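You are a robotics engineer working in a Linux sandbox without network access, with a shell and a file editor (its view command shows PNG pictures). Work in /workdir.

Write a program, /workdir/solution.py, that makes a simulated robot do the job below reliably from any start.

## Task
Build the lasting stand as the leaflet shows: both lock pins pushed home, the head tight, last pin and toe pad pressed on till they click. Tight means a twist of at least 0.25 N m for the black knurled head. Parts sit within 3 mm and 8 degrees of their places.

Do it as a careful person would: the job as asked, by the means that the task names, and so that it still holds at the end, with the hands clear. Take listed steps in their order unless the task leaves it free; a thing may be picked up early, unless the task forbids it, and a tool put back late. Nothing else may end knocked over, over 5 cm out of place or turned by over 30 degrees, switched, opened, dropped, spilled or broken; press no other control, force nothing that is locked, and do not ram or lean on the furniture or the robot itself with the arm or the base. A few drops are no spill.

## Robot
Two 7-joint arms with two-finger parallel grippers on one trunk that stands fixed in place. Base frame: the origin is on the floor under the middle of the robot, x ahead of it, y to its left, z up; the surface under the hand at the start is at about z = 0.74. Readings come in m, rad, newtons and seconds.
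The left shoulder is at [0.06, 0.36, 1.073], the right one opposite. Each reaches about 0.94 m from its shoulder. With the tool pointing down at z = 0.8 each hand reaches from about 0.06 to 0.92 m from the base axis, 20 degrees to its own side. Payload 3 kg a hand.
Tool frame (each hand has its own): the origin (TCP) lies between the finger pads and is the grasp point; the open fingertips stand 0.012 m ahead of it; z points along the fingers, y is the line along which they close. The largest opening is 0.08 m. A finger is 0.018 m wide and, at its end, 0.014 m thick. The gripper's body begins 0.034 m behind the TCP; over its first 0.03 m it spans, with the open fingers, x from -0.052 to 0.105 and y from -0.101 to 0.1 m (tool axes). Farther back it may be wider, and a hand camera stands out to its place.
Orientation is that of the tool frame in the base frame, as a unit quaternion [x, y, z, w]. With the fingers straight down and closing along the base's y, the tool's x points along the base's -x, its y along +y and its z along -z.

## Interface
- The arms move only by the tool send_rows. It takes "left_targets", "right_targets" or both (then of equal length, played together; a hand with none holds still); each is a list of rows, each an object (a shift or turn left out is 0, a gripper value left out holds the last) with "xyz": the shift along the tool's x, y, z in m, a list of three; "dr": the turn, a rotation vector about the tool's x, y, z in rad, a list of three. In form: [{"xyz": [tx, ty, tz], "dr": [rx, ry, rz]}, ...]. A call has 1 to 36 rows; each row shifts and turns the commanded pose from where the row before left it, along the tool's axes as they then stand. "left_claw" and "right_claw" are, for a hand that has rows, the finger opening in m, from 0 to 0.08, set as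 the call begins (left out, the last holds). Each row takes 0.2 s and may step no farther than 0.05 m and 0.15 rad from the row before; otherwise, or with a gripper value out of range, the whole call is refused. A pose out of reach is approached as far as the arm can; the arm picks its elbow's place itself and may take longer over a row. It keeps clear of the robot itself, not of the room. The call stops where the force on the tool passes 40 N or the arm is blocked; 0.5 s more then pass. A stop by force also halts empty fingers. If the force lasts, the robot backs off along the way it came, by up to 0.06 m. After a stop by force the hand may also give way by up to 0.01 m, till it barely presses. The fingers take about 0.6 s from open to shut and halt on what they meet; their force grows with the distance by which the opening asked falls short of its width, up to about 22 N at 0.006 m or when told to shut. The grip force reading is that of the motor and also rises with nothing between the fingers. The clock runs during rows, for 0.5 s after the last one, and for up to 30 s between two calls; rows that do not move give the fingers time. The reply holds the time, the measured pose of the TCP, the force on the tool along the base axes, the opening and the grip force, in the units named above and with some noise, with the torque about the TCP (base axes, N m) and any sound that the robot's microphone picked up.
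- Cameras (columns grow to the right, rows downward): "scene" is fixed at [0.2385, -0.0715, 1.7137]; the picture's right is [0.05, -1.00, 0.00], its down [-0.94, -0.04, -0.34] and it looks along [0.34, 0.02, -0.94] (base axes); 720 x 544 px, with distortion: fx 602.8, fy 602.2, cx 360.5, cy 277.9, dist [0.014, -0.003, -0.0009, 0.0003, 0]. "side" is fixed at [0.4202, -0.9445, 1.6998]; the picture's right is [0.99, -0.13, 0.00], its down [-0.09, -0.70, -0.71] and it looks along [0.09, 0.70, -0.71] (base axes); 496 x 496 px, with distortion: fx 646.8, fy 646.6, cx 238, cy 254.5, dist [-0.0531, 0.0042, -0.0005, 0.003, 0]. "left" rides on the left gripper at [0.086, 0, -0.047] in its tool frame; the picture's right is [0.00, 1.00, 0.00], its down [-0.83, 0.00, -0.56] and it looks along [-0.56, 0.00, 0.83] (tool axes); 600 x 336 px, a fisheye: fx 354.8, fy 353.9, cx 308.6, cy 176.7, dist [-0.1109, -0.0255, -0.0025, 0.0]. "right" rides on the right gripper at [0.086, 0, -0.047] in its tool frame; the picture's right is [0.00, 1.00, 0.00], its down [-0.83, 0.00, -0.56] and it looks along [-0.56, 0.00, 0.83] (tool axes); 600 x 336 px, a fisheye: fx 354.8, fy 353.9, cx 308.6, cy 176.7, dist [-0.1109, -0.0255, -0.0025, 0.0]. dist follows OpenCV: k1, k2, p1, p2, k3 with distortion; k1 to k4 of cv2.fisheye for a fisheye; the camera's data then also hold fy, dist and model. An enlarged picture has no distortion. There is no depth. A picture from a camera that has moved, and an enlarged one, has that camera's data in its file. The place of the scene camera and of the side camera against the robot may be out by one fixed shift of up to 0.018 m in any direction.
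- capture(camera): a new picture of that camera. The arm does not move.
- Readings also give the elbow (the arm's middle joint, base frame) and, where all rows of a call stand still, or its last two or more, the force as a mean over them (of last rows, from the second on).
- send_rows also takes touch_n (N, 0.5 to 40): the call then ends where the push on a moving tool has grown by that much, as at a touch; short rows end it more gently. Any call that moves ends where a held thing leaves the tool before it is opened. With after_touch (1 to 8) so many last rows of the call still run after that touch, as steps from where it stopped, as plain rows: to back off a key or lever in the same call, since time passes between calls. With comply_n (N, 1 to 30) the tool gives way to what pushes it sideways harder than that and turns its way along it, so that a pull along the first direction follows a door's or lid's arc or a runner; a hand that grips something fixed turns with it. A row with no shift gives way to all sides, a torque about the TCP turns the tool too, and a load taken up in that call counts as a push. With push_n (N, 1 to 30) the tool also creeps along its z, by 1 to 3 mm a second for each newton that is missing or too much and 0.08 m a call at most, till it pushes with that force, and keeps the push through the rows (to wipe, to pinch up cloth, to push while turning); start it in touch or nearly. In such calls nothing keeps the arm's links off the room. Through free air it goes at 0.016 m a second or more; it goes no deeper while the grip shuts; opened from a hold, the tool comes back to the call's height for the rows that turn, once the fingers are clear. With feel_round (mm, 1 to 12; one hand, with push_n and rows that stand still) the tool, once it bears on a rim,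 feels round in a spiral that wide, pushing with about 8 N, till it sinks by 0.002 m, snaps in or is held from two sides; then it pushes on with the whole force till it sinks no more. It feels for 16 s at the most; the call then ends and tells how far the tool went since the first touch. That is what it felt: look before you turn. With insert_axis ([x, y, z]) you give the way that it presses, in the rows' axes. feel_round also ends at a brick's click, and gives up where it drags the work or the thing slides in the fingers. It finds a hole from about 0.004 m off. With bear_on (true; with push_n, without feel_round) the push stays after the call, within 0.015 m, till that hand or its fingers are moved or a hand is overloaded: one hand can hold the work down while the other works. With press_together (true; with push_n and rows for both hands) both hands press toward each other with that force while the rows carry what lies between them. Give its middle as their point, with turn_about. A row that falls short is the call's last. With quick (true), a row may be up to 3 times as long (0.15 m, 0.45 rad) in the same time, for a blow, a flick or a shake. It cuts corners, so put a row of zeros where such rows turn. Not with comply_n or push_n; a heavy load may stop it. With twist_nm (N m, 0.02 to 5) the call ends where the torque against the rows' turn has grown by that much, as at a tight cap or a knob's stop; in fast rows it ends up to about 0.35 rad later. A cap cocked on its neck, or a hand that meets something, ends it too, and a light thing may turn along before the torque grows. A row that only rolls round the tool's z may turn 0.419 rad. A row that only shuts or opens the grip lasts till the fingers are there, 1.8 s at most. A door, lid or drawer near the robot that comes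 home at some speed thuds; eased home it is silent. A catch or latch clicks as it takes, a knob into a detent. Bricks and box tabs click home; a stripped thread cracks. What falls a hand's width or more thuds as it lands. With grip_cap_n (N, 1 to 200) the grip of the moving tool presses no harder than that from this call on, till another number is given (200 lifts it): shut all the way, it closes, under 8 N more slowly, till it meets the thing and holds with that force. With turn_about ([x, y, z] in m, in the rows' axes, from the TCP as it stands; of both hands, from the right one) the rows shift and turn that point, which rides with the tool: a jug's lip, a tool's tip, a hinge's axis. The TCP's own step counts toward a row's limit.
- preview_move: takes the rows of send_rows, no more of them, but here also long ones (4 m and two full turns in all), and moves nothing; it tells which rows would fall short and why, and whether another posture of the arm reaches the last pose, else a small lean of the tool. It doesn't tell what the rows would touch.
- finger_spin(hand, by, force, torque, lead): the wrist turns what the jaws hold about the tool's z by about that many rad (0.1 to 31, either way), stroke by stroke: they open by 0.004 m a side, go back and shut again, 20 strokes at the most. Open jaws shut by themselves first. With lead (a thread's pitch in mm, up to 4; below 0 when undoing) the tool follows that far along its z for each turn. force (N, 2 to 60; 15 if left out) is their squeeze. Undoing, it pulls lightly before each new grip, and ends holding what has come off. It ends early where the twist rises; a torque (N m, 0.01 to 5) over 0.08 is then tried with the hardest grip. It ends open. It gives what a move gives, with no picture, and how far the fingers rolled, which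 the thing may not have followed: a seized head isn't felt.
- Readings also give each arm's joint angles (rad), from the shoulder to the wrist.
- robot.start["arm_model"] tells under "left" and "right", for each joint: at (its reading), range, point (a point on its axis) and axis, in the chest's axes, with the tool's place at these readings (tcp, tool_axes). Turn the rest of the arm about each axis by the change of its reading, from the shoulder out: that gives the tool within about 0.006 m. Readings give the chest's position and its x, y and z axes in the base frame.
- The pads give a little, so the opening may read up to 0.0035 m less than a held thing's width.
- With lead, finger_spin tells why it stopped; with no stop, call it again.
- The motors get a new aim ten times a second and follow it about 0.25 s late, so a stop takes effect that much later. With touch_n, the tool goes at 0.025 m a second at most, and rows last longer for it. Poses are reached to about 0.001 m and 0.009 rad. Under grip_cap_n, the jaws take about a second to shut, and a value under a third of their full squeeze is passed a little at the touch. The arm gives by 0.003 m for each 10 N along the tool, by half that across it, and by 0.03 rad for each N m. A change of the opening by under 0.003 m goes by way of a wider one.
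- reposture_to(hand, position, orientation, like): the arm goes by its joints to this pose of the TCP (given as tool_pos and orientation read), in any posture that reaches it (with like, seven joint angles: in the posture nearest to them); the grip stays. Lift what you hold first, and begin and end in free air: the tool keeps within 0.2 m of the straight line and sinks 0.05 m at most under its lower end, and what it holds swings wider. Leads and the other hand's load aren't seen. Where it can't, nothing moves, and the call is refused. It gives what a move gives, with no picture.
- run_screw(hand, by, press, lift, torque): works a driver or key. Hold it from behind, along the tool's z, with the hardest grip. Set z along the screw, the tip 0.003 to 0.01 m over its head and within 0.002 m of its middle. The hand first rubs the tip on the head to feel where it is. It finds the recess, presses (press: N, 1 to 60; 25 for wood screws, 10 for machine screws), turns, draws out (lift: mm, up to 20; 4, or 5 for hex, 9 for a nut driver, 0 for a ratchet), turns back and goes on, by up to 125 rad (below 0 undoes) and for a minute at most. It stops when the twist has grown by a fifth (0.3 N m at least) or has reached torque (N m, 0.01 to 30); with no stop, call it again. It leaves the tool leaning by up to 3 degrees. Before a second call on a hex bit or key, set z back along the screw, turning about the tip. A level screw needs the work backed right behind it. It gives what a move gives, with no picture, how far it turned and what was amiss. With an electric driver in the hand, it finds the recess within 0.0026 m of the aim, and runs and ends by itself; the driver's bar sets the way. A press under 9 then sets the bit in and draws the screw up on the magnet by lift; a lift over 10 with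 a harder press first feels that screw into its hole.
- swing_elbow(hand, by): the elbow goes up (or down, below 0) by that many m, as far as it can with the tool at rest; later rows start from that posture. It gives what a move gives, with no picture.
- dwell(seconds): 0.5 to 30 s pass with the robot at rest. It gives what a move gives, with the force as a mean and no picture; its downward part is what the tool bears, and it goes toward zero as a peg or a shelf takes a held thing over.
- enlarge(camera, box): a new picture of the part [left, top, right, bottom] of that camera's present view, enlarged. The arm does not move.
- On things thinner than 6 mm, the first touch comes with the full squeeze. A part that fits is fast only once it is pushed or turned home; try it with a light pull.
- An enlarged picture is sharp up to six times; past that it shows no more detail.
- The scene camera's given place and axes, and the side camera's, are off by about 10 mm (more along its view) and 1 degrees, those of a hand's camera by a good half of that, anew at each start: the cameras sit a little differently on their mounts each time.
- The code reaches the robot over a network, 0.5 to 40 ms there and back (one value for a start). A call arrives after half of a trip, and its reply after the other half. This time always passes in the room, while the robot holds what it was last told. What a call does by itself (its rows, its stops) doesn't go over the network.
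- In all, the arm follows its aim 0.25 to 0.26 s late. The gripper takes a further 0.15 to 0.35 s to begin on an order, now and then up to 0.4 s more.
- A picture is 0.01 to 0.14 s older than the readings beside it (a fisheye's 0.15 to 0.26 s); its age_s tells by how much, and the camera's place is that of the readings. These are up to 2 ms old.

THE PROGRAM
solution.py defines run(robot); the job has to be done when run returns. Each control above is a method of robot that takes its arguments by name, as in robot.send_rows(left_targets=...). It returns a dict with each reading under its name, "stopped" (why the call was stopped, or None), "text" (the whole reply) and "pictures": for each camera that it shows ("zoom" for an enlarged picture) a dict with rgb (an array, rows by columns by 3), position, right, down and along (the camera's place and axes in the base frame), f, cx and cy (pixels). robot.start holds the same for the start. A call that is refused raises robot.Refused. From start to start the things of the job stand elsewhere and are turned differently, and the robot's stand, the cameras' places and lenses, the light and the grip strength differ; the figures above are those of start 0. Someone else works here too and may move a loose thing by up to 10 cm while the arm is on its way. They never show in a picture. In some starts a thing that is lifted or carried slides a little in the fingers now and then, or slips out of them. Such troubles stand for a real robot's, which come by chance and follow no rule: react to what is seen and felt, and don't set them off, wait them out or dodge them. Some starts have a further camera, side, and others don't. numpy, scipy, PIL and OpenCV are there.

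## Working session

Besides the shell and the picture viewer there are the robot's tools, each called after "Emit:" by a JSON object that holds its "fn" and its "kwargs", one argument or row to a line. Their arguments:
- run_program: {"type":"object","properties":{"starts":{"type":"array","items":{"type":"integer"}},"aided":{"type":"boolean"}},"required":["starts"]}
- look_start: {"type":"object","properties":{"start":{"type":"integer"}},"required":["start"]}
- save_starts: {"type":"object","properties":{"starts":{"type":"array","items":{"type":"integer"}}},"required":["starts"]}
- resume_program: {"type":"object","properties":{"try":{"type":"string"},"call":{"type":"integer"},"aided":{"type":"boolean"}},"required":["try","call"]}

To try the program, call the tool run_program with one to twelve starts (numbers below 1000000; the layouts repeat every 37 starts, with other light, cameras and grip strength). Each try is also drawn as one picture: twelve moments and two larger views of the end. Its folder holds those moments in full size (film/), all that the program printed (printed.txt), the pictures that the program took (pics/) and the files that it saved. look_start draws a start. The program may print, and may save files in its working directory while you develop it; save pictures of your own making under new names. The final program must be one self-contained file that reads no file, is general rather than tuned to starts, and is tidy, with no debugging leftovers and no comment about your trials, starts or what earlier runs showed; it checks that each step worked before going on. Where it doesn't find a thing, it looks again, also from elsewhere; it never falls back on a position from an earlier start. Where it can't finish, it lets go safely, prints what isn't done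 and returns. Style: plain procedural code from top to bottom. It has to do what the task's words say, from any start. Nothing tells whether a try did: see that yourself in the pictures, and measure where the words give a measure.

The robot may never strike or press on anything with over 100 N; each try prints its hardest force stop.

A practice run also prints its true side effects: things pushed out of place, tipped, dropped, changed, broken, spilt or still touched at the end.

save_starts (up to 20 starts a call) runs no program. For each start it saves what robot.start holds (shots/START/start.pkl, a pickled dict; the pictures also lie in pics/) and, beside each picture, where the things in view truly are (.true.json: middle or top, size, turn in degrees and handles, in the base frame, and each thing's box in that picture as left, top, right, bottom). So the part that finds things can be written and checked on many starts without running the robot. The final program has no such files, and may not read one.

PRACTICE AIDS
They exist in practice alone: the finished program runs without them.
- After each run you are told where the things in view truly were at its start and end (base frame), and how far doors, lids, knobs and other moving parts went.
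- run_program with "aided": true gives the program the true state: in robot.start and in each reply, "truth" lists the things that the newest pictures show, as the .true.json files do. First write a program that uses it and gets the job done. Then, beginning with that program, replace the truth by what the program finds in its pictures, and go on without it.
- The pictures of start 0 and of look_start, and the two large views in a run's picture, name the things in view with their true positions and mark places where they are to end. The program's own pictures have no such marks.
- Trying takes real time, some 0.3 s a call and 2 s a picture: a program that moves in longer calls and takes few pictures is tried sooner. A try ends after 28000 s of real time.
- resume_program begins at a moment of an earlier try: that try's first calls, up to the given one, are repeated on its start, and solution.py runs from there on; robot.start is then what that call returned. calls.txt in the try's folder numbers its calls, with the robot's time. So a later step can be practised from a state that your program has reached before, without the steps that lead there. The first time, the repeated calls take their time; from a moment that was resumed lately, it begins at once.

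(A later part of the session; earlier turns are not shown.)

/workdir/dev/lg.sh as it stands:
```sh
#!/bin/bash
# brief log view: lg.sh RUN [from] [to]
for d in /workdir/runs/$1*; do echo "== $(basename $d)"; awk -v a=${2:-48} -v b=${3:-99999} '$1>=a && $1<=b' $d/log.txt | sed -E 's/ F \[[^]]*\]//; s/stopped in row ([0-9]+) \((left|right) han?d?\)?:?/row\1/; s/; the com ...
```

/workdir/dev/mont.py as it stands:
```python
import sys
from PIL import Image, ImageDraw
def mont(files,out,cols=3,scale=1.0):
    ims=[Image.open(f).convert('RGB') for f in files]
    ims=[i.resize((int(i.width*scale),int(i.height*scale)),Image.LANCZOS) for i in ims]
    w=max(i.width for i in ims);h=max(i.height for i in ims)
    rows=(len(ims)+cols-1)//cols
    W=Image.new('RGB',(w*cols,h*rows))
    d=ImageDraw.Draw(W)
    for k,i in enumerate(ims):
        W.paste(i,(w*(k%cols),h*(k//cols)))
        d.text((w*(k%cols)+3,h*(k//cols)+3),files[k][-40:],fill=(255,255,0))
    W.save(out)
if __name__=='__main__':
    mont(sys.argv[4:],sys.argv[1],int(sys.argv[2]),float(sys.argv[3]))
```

```bash
cd /workdir && dev/lg.sh 026_start111 942 | grep -v -E "locate|repost|fixture leaf" | sed -E 's/ sh / /; s/slid \[[^]]*\] \[[^]]*\]//' | head -80; cd runs/026_start111; ls v_*arm* | tr '\n' ' '; python3 /workdir/dev/mont.py /tmp/m.png 2 0.8 $(ls v_038[34]_arm.jpg v_044[01]_arm.jpg v_050[34]_arm.jpg v_051[34]_arm.jpg v_055[23]_arm.jpg v_060[89]_arm.jpg 2>/dev/null)
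```

```text
== 026_start111
 942 r 5 row8 op 9.3 
 942 held 0.86 0.82  off [6.7 0.4 1.7]
 959 r None op 9.3 
 959 held 0.85 0.84  off [2.4 0.5 4.7]
 961 held 0.83 0.79  off [1.5 0.2 0.7]
 967 r 22 row25 heard: snap op 9.3 
 967 held 0.84 0.83  off [0.1 0.2 0.2]
 977 HOME last pin [-0.3 0.2 1.2] 0.71 True real 1622
 977 PLAN post right seat [-1.6 0. 67.9] w14 -5>-6 [16. 16.]
 991 pick True 0.81 op 14.00
 1000 held 0.79 0.92  off [52. 1.9 0.8]
 1002 held 0.80 0.93  off [39.3 0.4 0.9]
 1012 r 5 row14 op 14.0 
 1012 held 0.79 0.92  off [0. 0.6 0.9]
 1024 HOME post [0.7 0.5 1.8] 0.86 False real 1700
 1024 PLAN white pin left seat [0. 7.4 17.2] w22 36>34 [16. 16.]
 1033 travel True left [0.9 0.7 0.1] joints [-1.6 -1.1 2.5 1.5 -0.1 0.5 -1.8] dev [-3. -2.1 3. 0. 0.3 -0. -0.1]
 1039 pick True 0.77 op 21.60
 1048 travel True left [-0.7 -0.2 -0.3] joints [-2.6 -1.3 2.2 0.6 0.9 2.1 0.] dev [-2.8 -2.4 2.1 -0. 0.8 0.1 -0.2]
 1048 held 0.81 0.92  off [36.5 1.1 0.7]
 1050 held 0.80 0.91  off [26.6 1. 0.2]
 1057 l 3 row10 op 21.6 
 1057 held 0.64 0.91  off [0.3 0.5 2.]
 1069 NOT HOME white pin [1.3 0.5 3.] 0.72 False real 1771
 1069 PLAN white pin left seat [0. 2.1 17.4] w22 14>10 [16. 16.]
 1081 pick True 0.71 op 21.20
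 1081 held 0.69 0.92  off [0.9 2.4 5.]
 1083 held 0.61 0.92  off [0.4 2. 3.7]
 1085 l 3 row5 op 21.2 
 1085 held 0.63 0.92  off [0.5 1.8 2.9]
 1094 NOT HOME white pin [1.5 0.4 2.2] 0.71 False real 1820
 1094 PLAN white pin left seat [0. 7.8 16.5] w22 33>29 [16. 16.]
 1100 travel False left [-4.5 5.5 97.9] joints [0.2 1.1 0.2 0.4 -0.2 2.2 0.3] dev [-0.1 0.1 0.2 -0.4 -0.2 0.3 0.]
 1100 pick False 0.72 op 38.50
 1105 NOT HOME white pin [1.4 1.1 4.6] 0.74 False real 1844
 1105 PLAN white pin left seat [0. 2.1 17.4] w22 17>9 [16. 16.]
 1119 pick True 0.76 op 21.70
 1119 held 0.70 0.93  off [1.2 1. 3.5]
 1120 l 3 row5 op 21.6 
 1120 held 0.66 0.92  off [0.6 0.9 3.]
 1130 HOME white pin [1.3 0.8 3.7] 0.76 False real 1898
 1130 PLAN pad right seat [0. -5.5 14.5] w30 5>6 [16. 16.]
 1142 pick True 0.80 op 28.70
 1150 travel True right [2.7 -1.4 -0.4] joints [0.4 0.9 0.7 1. -0.6 1.3 -2.1] dev [-0.4 0.1 0.7 -0. -0.6 0.1 0.2]
 1150 held 0.87 0.74  off [18.9 3.1 3.]
 1153 held 0.88 0.74  off [12. 2.2 0.6]
 1154 held 0.87 0.74  off [11.5 1.2 0.5]
 1159 r 5 row13 heard: snap op 28.7 
 1159 held 0.88 0.73  off [-0.6 0.7 0.3]
 1170 HOME pad [-0.5 0.7 0.7] 0.86 True real 1977
 1170 NOT HOME red pin [5.5 1.4 3.7] 0.83 False real 1979
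 1170 PLAN red pin right seat [0. -6. 23.5] w22 -45>-40 [16. 16.]
 1182 travel True right [0.3 0.6 -0.5] joints [1.1 0.6 -0.4 2.1 -1.3 0.5 2.] dev [-0.6 -0.4 0.6 -0.1 -1.3 0.4 0.9]
 1187 pick True 0.79 op 21.00
 1187 held 0.75 0.74  off [4.9 3.7 6.]
 1189 held 0.77 0.70  off [6.5 0.4 1.5]
 1193 r 4 row6 op 21.0 
 1193 held 0.74 0.70  off [2.1 0.2 0.2]
 1195 r 5 row6 op 21.0 
 1195 held 0.73 0.70  off [1.5 0.6 0.4]
 1207 HOME red pin [1.1 1.6 3.4] 0.80 False real 2049
 1207 NOT HOME white pin [1.3 1. 4.4] 0.76 False real 2052
 1207 PLAN white pin left seat [0. 10.4 18.] w22 35>30 [16. 16.]
 1213 travel False left [-10.8 13.1 97.6] joints [0.3 1. -0. 0.6 0. 2.2 0.2] dev [-0. -0.2 -0. 0. 0. 0.1 -0.1]
 1213 pick False 0.75 op 38.50
 1218 NOT HOME white pin [1.8 3. 7.4] 0.69 False real 2072
 1218 PLAN white pin left seat [0. 10.4 18.] w22 36>30 [16. 16.]
 1226 travel False left [-12.3 18.4 100.6] joints [0.3 1. -0. 0.5 -0. 2.2 0.1] dev [-0. -0.2 0. 0.1 -0. 0.1 -0.1]
 1226 pick False 0.67 op 38.50
 1231 NOT HOME white pin [1.6 1.1 4.7] 0.71 False real 2093
 1231 PLAN white pin left seat [0. 10.4 18.] w22 35>30 [16. 16.]
 1239 travel False left [-10.9 12.6 99.1] joints [0.3 1. 0. 0.6 -0. 2.2 0.2] dev [-0. -0.2 0. 0. -0. 0.1 -0.1]
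 1239 pick False 0.73 op 38.50
 1244 NOT HOME white pin [1.8 3. 7.1] 0.69 False real 2114
 1244 PLAN white pin left seat [0. 10.4 18.] w22 35>30 [16. 16.]
 1253 travel False left [-13.3 12.4 100.1] joints [0.3 1. 0. 0.5 -0.1 2.2 0.2] dev [-0. -0.2 0.1 0. -0.1 0.1 -0.1]
 1253 pick False 0.68 op 38.50
 1259 NOT HOME white pin [1.7 2.9 7.1] 0.71 False real 2135
 1259 PLAN white pin left seat [0. 10.4 18.] w22 35>30 [16. 16.]
v_0357_foundarm.jpg v_0357_insp1arm.jpg v_0384_arm.jpg v_0386_arm.jpg v_0389_arm.jpg v_0390_arm.jpg v_0392_arm.jpg v_0394_arm.jpg v_0396_arm.jpg v_0403_arm.jpg v_0441_arm.jpg v_0448_arm.jpg v_0486_arm.jpg v_0489_arm.jpg v_0491_arm.jpg v_0493_arm.jpg v_0494_arm.jpg v_0504_arm.jpg v_0506_arm.jpg v_0507_arm.jpg v_0509_arm.jpg v_0511_arm.jpg v_0513_arm.jpg v_0514_arm.jpg v_0520_arm.jpg v_0553_arm.jpg v_0556_arm.jpg v_0558_arm.jpg v_0559_arm.jpg v_0561_arm.jpg v_0563_arm.jpg v_0564_arm.jpg v_0571_arm.jpg v_0609_arm.jpg v_0612_arm.jpg v_0619_arm.jpg v_0660_arm.jpg v_0662_arm.jpg v_0665_arm.jpg v_0666_arm.jpg v_0669_arm.jpg v_0675_arm.jpg v_0686_homearm.jpg 
```

View /tmp/m.png

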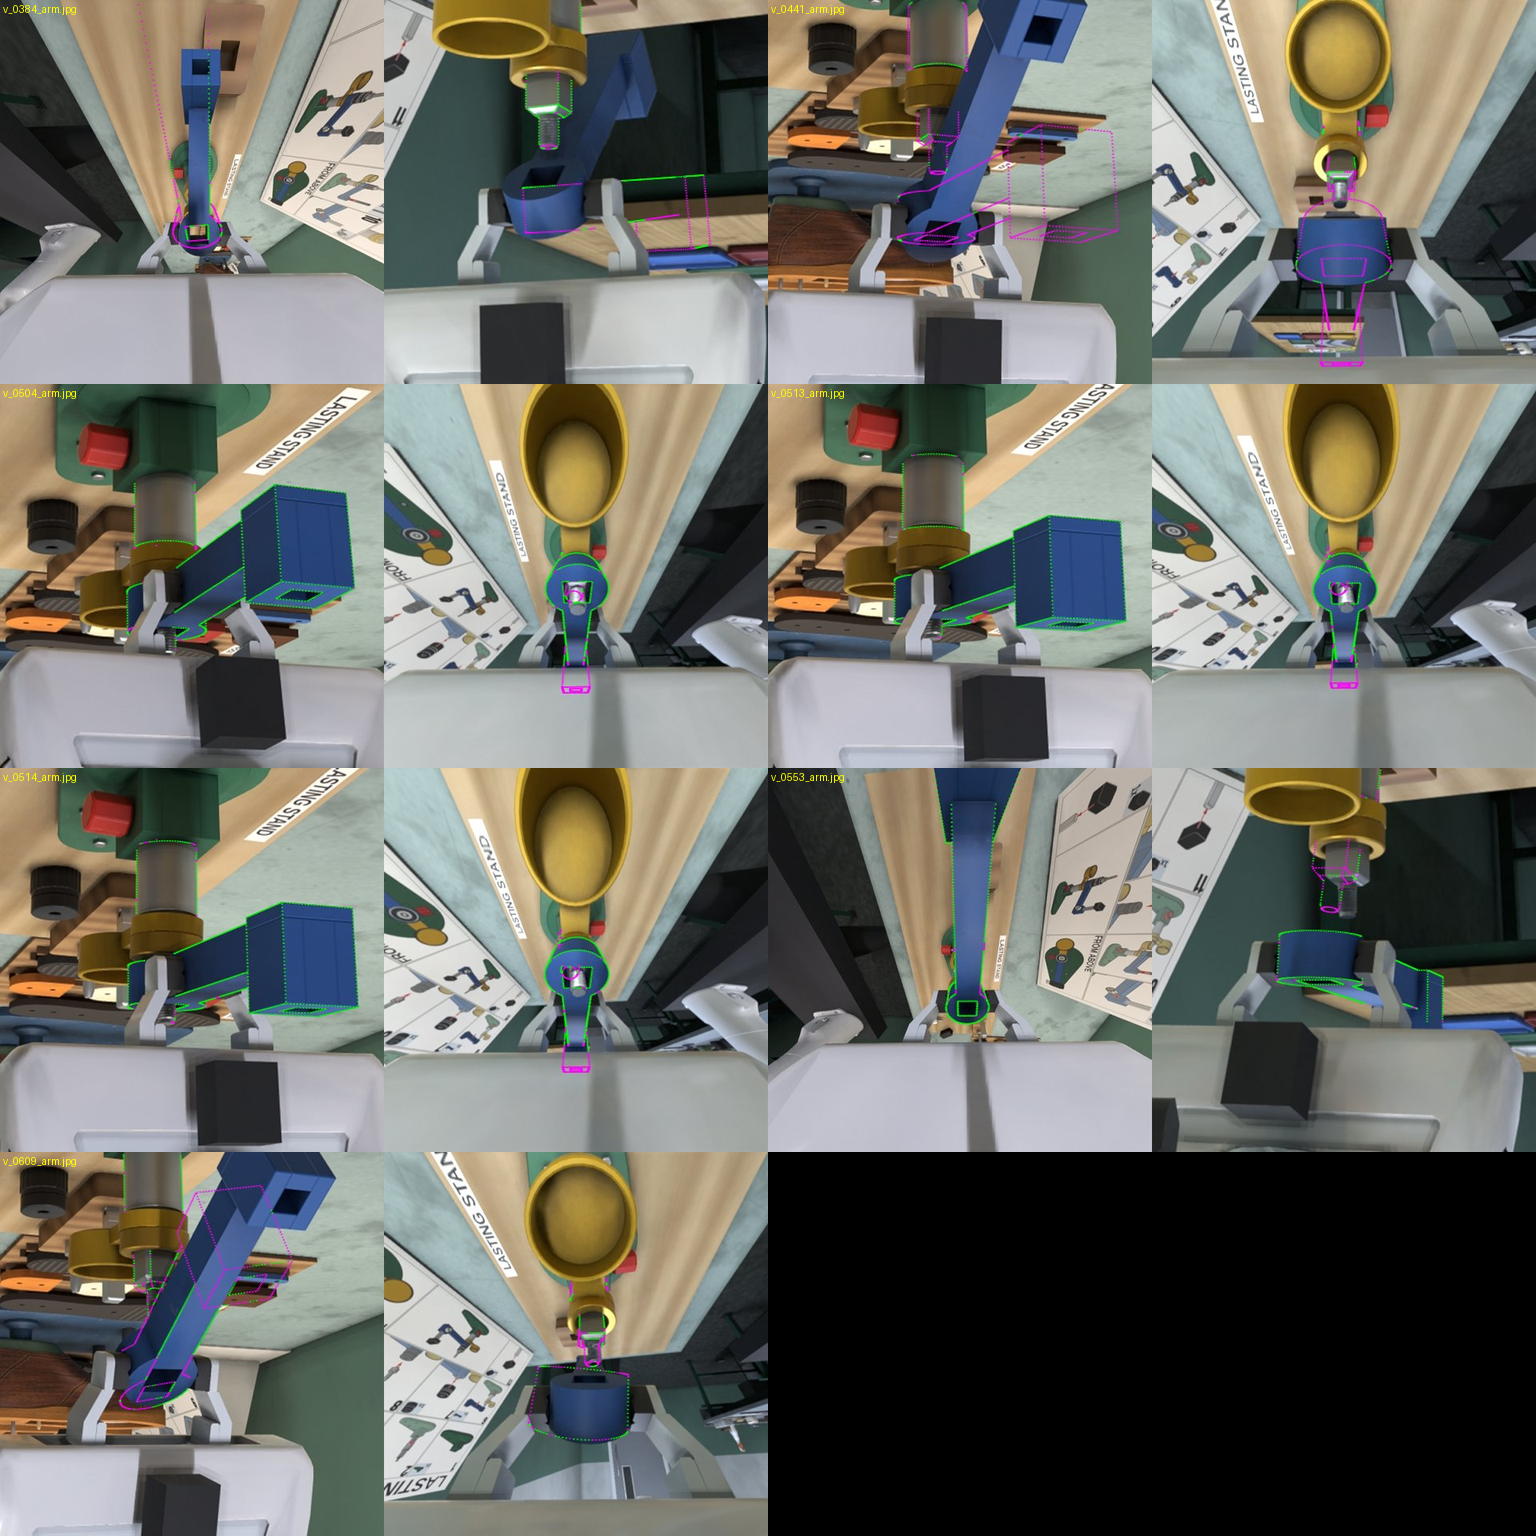

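```bash
cd /workdir && sed -i 's#| grep -v -E "fixture tray"#| grep -v -E "fixture (tray|leaf)|repost . None|travel True|^ ?[0-9]+ locate.* 0\\.[6-9][0-9]$" | sed -E "s/ sh / /; s/slid \\[[^]]*\\] \\[[^]]*\\] //; s/ it sank and bears again, or is held from two sides/ sank/; s/ op [0-9.]+ $//"#' dev/lg.sh && dev/lg.sh 026_start112 | awk '{printf "%s%s", (/PLAN|HOME/ ? "\n" : " |"), $0}' | sed 's/ held / /g; s/ off / /g; s/|  */|/g' | cut -c1-1100
```

```text
 |== 026_start112 |52 calibrate True [625.3 115.4 754.] [625.1 115.9 754.1]
 52 PLAN column left seat [0. 0. 109.] w18 1>0 [16. 16.] |110 pick True 0.78 op 17.90 |116 0.88 0.87 [53.4 2.6 0.9] |119 0.91 0.85 [43. 0.6 0.3] |128 l 6 row9 |128 0.88 0.88 [0.1 0.5 0.6]
 139 HOME column [0.4 0.4 0.4] 0.76 False real 174
 139 PLAN red pin left seat [0. -5.3 20.8] w22 -30>-30 [16. 16.] |159 pick True 0.85 op 21.20 |166 0.80 0.87 [48.3 1.3 1.1] |168 0.77 0.87 [35.7 0.7 0.2] |170 l 4 row7 |170 0.78 0.85 [30.4 0.6 1.4] |186 l row6 sank |186 0.74 0.87 [2.2 9.4 10.5] |190 0.82 0.75 [35.2 9.5 9.5] |192 0.77 0.86 [37.2 0.8 0.1] |201 l 6 row11 |201 0.77 0.87 [0.9 4.7 4.]
 217 HOME red pin [0.6 2.1 2.7] 0.78 False real 255
 217 PLAN holder left seat [0. 29.4 18.] w24 -5>-5 [16. 16.] |230 pick True 0.86 op 23.30 |236 0.90 0.86 [70. 2.6 4.6] |239 0.90 0.85 [45.4 1. 0.6] |241 l 3 row8 |241 0.90 0.83 [39. 0.9 0.3] |249 l row6 sank |249 0.89 0.86 [0.4 0.6 1.2]
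 259 HOME holder [1.6 1.8 5.3] 0.84 False real 301
 259 PLAN ring left seat [0. 0. 15.] w40 -0>1 [16. 16.] |272 pick True 0.87 op 38.60 |279 0.86 0.83 [52.2 1.1 1.2] |282 0.87 0.85 [26.3 1.7 0.7] |283 0.86 0.85 [26.4 0.5 0.5] |290 0.88 0.84 [0.7 0.9 1.3]
 300 HOME ring [1.4 2. 6.6] 0.84 False real 345
 300 PLAN arm left seat [0. 2.1 16.6] w42 20>19 [16. 16.] |317 pick True 0.82 op 41.40 |326 HELD? 0.24 0.57 [50.1 1.2 0.5] |326 SLIDE FAILED arm |334 0.88  |339 l 3 row9 |343 PUT ASIDE arm
 352 PLAN arm right seat [0. 0.5 17.] w42 5>5 [16. 16.] |367 pick True 0.91 op 41.30 |375 0.44 0.79 [54.7 1.8 12.8] |377 r 6 row5 |377 0.42 0.77 [47.5 1.6 7.4] |379 r 6 row3 |379 0.41 0.73 [44.8 0.5 14.9] |381 r 6 row5 |381 0.68 0.75 [46.4 5.2 29.5] |383 r 6 row3 |383 0.81 0.74 [43.1 7.9 25.8] |384 r 6 row2 |384 0.91 0.75 [43.1 8.5 27.3] |386 r 6 row2 |386 0.91 0.73 [42.7 8. 26.1] |386 SLIDE FAILED arm |392 0.93  |397 r 3 row6 |401 PUT ASIDE arm
 409 PLAN arm left seat [0. 1. 16.9] w42 -10>-10 [16. 16.] |428 pick True 0.78 op 41.70 |434 0.93 0.81 [50. 2.6 7.] |438 0.93 0.80 [23.9 1.1 0.8] |439 0.93 0.79 [22.7 0.8 0.6] |446 l 3 row8 |446 0.92 0.72 [1.5 0.3 0.1]
 455 HOME arm [2.3 0.9 3.] 0.80 False real 590
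 455 PLAN head right seat [0. 0. 19.] w37 0>2 [16. 16.] |472 pick True 0.81 op 36.60 |479 0.83 0.69 [18.7 0.6 0.7] |481 0.82 0.67 [7.4 0.4 0.8] |483 r 4 row5 |483 0.82 0.69 [3. 0.9 1.2] |501 r None |501 0.83 0.69 [3.1 1. 1.1] |502 r 6 row5 |502 0.82 0.67 [3.1 1.4 0.9] |504 0.82 0.68 [8.5 1.1 0.8] |506 r 6 row5 |506 0.84 0.68 [3.4 2.2 1.2] |524 r None |524 0.85 0.67 [3.3 2.3 1.1] |526 0.85 0.68 [3.1 1.6 1.] |527 r 6 row4 |527 0.85 0.67 [3.3 1.7 1.] |529 r 6 row4 |529 0.84 0.68 [3.5 1.4 0.9] |531 r 8 row10 |531 0.85 0.67 [3.2 1.7 1.] |549 r None |549 0.84 0.66 [4. 3.5 1.] |550 r 6 row2 |550 0.85 0.67 [3.6 2.1 1.4] |552 0.84 0.63 [6.9 1.1 0.2] |557 r 10 row12 |557 0.85 0.68 [3.2 1.4 0.9] |557 SLIDE FAILED head |564 0.86  |568 r 3 row4 |572 PUT ASIDE head
 577 PLAN head left seat [0. 0. 19.] w37 0>1 [16. 16.] |594 pick True 0.85 op 37.70 |600 0.85 0.77 [18.8 1.3 1.7] |602 0.85 0.78 [7.6 2.2 0.8] |604 0.85 0.77 [7.2 1.3 0.6] |606 l 4 row5 |606 0.85 0.78 [7.1 1.1 0.9] |611 l row6 sank |611 0.85 0.77 [1.3 4.6 3.] |682 finger l None op 57.4 18.33 |750 finger l None op 57.8 15.71 |799 finger l the twist at the wrist rose to the torque asked for op 56.5 4.10
 808 NOT HOME head [2.5 4.8 4.3] 0.84 False real 1250
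 808 PLAN head left seat [0. 0. 19.] w37 1>-1 [16. 16.] |824 pick True 0.87 op 37.20 |824 0.87 0.77 [-9. 0.9 0.8] |826 0.87 0.77 [-9.1 0.5 0.6] |844 finger l the twist at the wrist rose to the torque asked for op 57.4 0.21
 854 HOME head [1. 0.4 0.7] 0.85 True real 1328
 854 PLAN last pin right seat [0. 0. 36.] w10 0>1 [16. 16.] |868 pick True 0.84 op 9.50 |875 0.85 0.83 [22.7 0.6 1.1] |877 0.81 0.86 [12.4 1.1 0.1] |878 0.82 0.85 [12.1 0.9 0.1] |881 r 5 row9 |881 0.80 0.84 [6.3 0.3 0.6] |898 r None |898 0.79 0.84 [1.9 0.1 0.4] |904 r 22 None heard: snap |904 0.79 0.84 [-0.1 0.2 0.7]
 915 HOME last pin [-0. 0.3 1.4] 0.77 True real 1493
 915 PLAN post right seat [0. 0. 68.] w14 1>-1 [16. 16.] |928 pick True 0.86 op 13.70 |934 0.89 0.92 [46.3 1.3 0.5] |936 0.89 0.91 [39.9 0.4 0.4] |945 r 5 row12 |945 0.80 0.91 [0.4 0.5 0.6]
 956 HOME post [0.3 0.6 0.5] 0.81 False real 1578
 956 PLAN white pin right seat [0. 8.7 14.3] w22 15>15 [16. 16.] |970 pick True 0.67 op 21.10 |975 0.77 0.88 [38.2 2.3 1.] |978 0.78 0.89 [27.2 1.4 0.5] |979 0.78 0.89 [26.3 0.8 0.3] |981 r 3 row6 |981 0.77 0.83 [24.7 0.7 1.] |992 r row6 sank |992 0.72 0.87 [1.1 1.6 2.]
 1002 NOT HOME white pin [1.6 0.4 2.1] 0.73 False real 1671
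 1002 PLAN white pin left seat [0. 7.8 16.5] w22 32>30 [16. 16.] |1020 pick True 0.80 op 21.20 |1020 0.75 0.92 [1.2 2.6 5.9] |1022 0.69 0.93 [1.1 0.9 2.2] |1023 l 3 row4 |1023 0.71 0.92 [1. 0.6 2.5]
 1036 NOT HOME white pin [2.2 1. 3.2] 0.68 False real 1726
 1036 PLAN white pin left seat [0. 7.8 16.5] w22 33>30 [16. 16.] |1055 pick True 0.81 op 21.30 |1055 0.74 0.91 [2. 2.8 5.8] |1057 0.71 0.91 [1.1 1.1 2.2] |1058 l 3 row6 |1058 0.69 0.92 [0.9 0.8 1.8]
 1071 NOT HOME white pin [2. 1. 2.8] 0.69 False real 1785
 1071 PLAN white pin left seat [0. 7.8 16.5] w22 34>30 [16. 16.] |1090 pick True 0.82 op 21.50 |1090 0.76 0.91 [-0. 5.5 6.] |1092 l 6 row6 |1092 0.68 0.92 [2.3 0.6 2.4] |1094 l 3 row5 |1094 0.66 0.93 [1. 0.8 1.6]
 1107 NOT HOME white pin [1.3 0.4 2.5] 0.75 False real 1853
 1107 PLAN white pin left seat [0. 2.1 17.4] w22 14>10 [16. 16.] |1123 pick True 0.82 op 21.50 |1123 0.62 0.91 [1. 2.7 6.8] |1125 0.62 0.92 [0.6 2.1 4.1] |1127 l 3 row7 |1127 0.66 0.91 [0.6 2.3 2.5]
 1139 NOT HOME white pin [2.2 2.5 4.2] 0.70 False real 1924
 1139 PLAN white pin left seat [0. 8.2 15.8] w22 30>24 [16. 16.] |1158 pick True 0.78 op 21.20 |1158 0.69 0.89 [-0.2 6.1 7.] |1160 l 6 row7 |1160 0.63 0.89 [-0.3 6. 1.4] |1162 l 6 row5 |1162 0.68 0.90 [4.6 1.8 3.9] |1164 l 3 row6 |1164 0.63 0.91 [2.2 0.6 1.4] |1166 l 4 row9 |1166 0.70 0.91 [0.5 1.8 1.1]
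 1179 HOME white pin [1.3 1.1 3.7] 0.72 False real 2006
 1179 PLAN pad right seat [0. -6.5 17.] w30 10>10 [16. 16.] |1187 pick False 0.17 op 46.40 |1191 inspect pad 0.41 [-131. -363. 10.]
 1191 PLAN pad right seat [0. 0. 15.] w30 -1>2 [16. 16.] |1210 pick True 0.80 op 29.00 |1216 0.85 0.88 [23. 1.7 3.5] |1219 0.84 0.87 [9.5 0.8 0.6] |1224 r 5 row12 heard: snap |1224 0.84 0.87 [-0.4 0.1 0.3]
 1233 HOME pad [0.2 1.1 0.4] 0.87 True real 2106
 1233 NOT HOME red pin [2.7 1.3 2.9] 0.83 False real 2109
 1233 PLAN red pin right seat [0. -4.5 21.3] w22 -39>-35 [16. 16.] |1253 pick True 0.82 op 21.50 |1253 0.75 0.72 [2.6 2.5 4.4] |1255 0.73 0.78 [3.4 1.3 0.7] |1258 r 4 row8 |1258 0.76 0.79 [0.6 1.8 1.9]
 1274 NOT HOME red pin [1.3 1.8 3.4] 0.80 False real 2156
 1274 PLAN red pin right seat [0. -4.5 21.3] w22 -39>-35 [16. 16.] |1294 pick True 0.79 op 21.10 |1294 0.74 0.73 [1. 3. 4.5] |1296 0.74 0.79 [1.6 1.3 2.3] |1298 r 4 row5 |1298 0.76 0.79 [0.8 1.7 2.7]
 1315 HOME red pin [1.2 0.7 2.9] 0.76 False real 2201
 1315 NOT HOME white pin [1.6 1.4 4.] 0.71 False real 2203
 1315 PLAN white pin left seat [0. 10.4 18.] w22 37>30 [16. 16.] |1334 pick True 0.78 op 21.10 |1334 0.67 0.88 [2.5 0.5 2.7] |1336 l 3 row5 |1336 0.69 0.88 [1.3 3. 4.7]
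 1349 HOME white pin [1.1 1.6 3.9] 0.70 False real 2237
```

```bash
cd /workdir && awk '$1>=1094 && $1<=1101' runs/026_start111/log.txt | cut -c1-200; grep -E " (109[4-9]|1100)\." runs/026_start111/calls.txt | grep -v enlarge; awk '$1>=168 && $1<=201' runs/026_start112/log.txt | cut -c1-220; cd runs/026_start112; python3 /workdir/dev/mont.py /tmp/m.png 2 0.8 v_0170_redpin.jpg v_0186_redpin.jpg v_0190_redpin.jpg v_0201_redpin.jpg v_0992_whitepin.jpg v_1023_whitepin.jpg;  python3 /workdir/dev/mont.py /tmp/m2.png 1 1 v_1036_homewhitepin.jpg v_1233_homeredpin.jpg
```

```text
 1094 locate white pin [ 28 153 149] z[ 1.  -0.2 -0. ] 0.68
 1094 NOT HOME white pin [1.5 0.4 2.2] 0.71 False real 1820
 1094 locate white pin [ 28 153 149] z[ 1.  -0.2 -0. ] 0.72
 1094 PLAN white pin left seat [ 0.   7.8 16.5] w22 33>29 [16. 16.]
 1100    travel False left [-4.5  5.5 97.9] joints [ 0.2  1.1  0.2  0.4 -0.2  2.2  0.3] dev [-0.1  0.1  0.2 -0.4 -0.2  0.3  0. ]
 1100   pick False 0.72 op 38.50
791 1094.3 s send_rows
807 1099.4 s send_rows
808 1100.1 s send_rows
  168   held sh 0.77 0.87 slid [-0.  0. -0.] [ 0.2 -0.1  0.3] off [35.7  0.7  0.2] F [-0.9  0.   0. ]
  170      send_r l 4 stopped in row 7 (left hand) F [0.9 2.4 0.1] op 21.2 
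  170   held sh 0.78 0.85 slid [-0.2  0.1 -0. ] [-0.5  0.4 -1.3] off [30.4  0.6  1.4] F [0.9 2.4 0.1]
  186      send_r l  stopped in row 6 (left hand): it sank and bears again, or is held from two sides; the commanded pose is now the measured one F [0.4 1.5 0.3] op 21.2 
  186   held sh 0.74 0.87 slid [ 0.7 -0.1  0. ] [ 0.5  9.2 -0.3] off [ 2.2  9.4 10.5] F [0.4 1.5 0.3]
  190   held sh 0.82 0.75 slid [0.7 3.7 0.8] [ 37.3 -10.7 -24.5] off [35.2  9.5  9.5] F [0.1 0.  0.8]
  192   held sh 0.77 0.86 slid [-0.6  0.1  0.2] [0.5 0.2 0.2] off [37.2  0.8  0.1] F [ 0.6 -0.7 -0.1]
  201      send_r l 6 stopped in row 11 (left hand F [ 0.2 -1.1 -1. ] op 21.2 
  201   held sh 0.77 0.87 slid [ 0.2  0.1 -0.1] [-1.4  2.6 -3.1] off [0.9 4.7 4. ] F [ 0.2 -1.1 -1. ]
```

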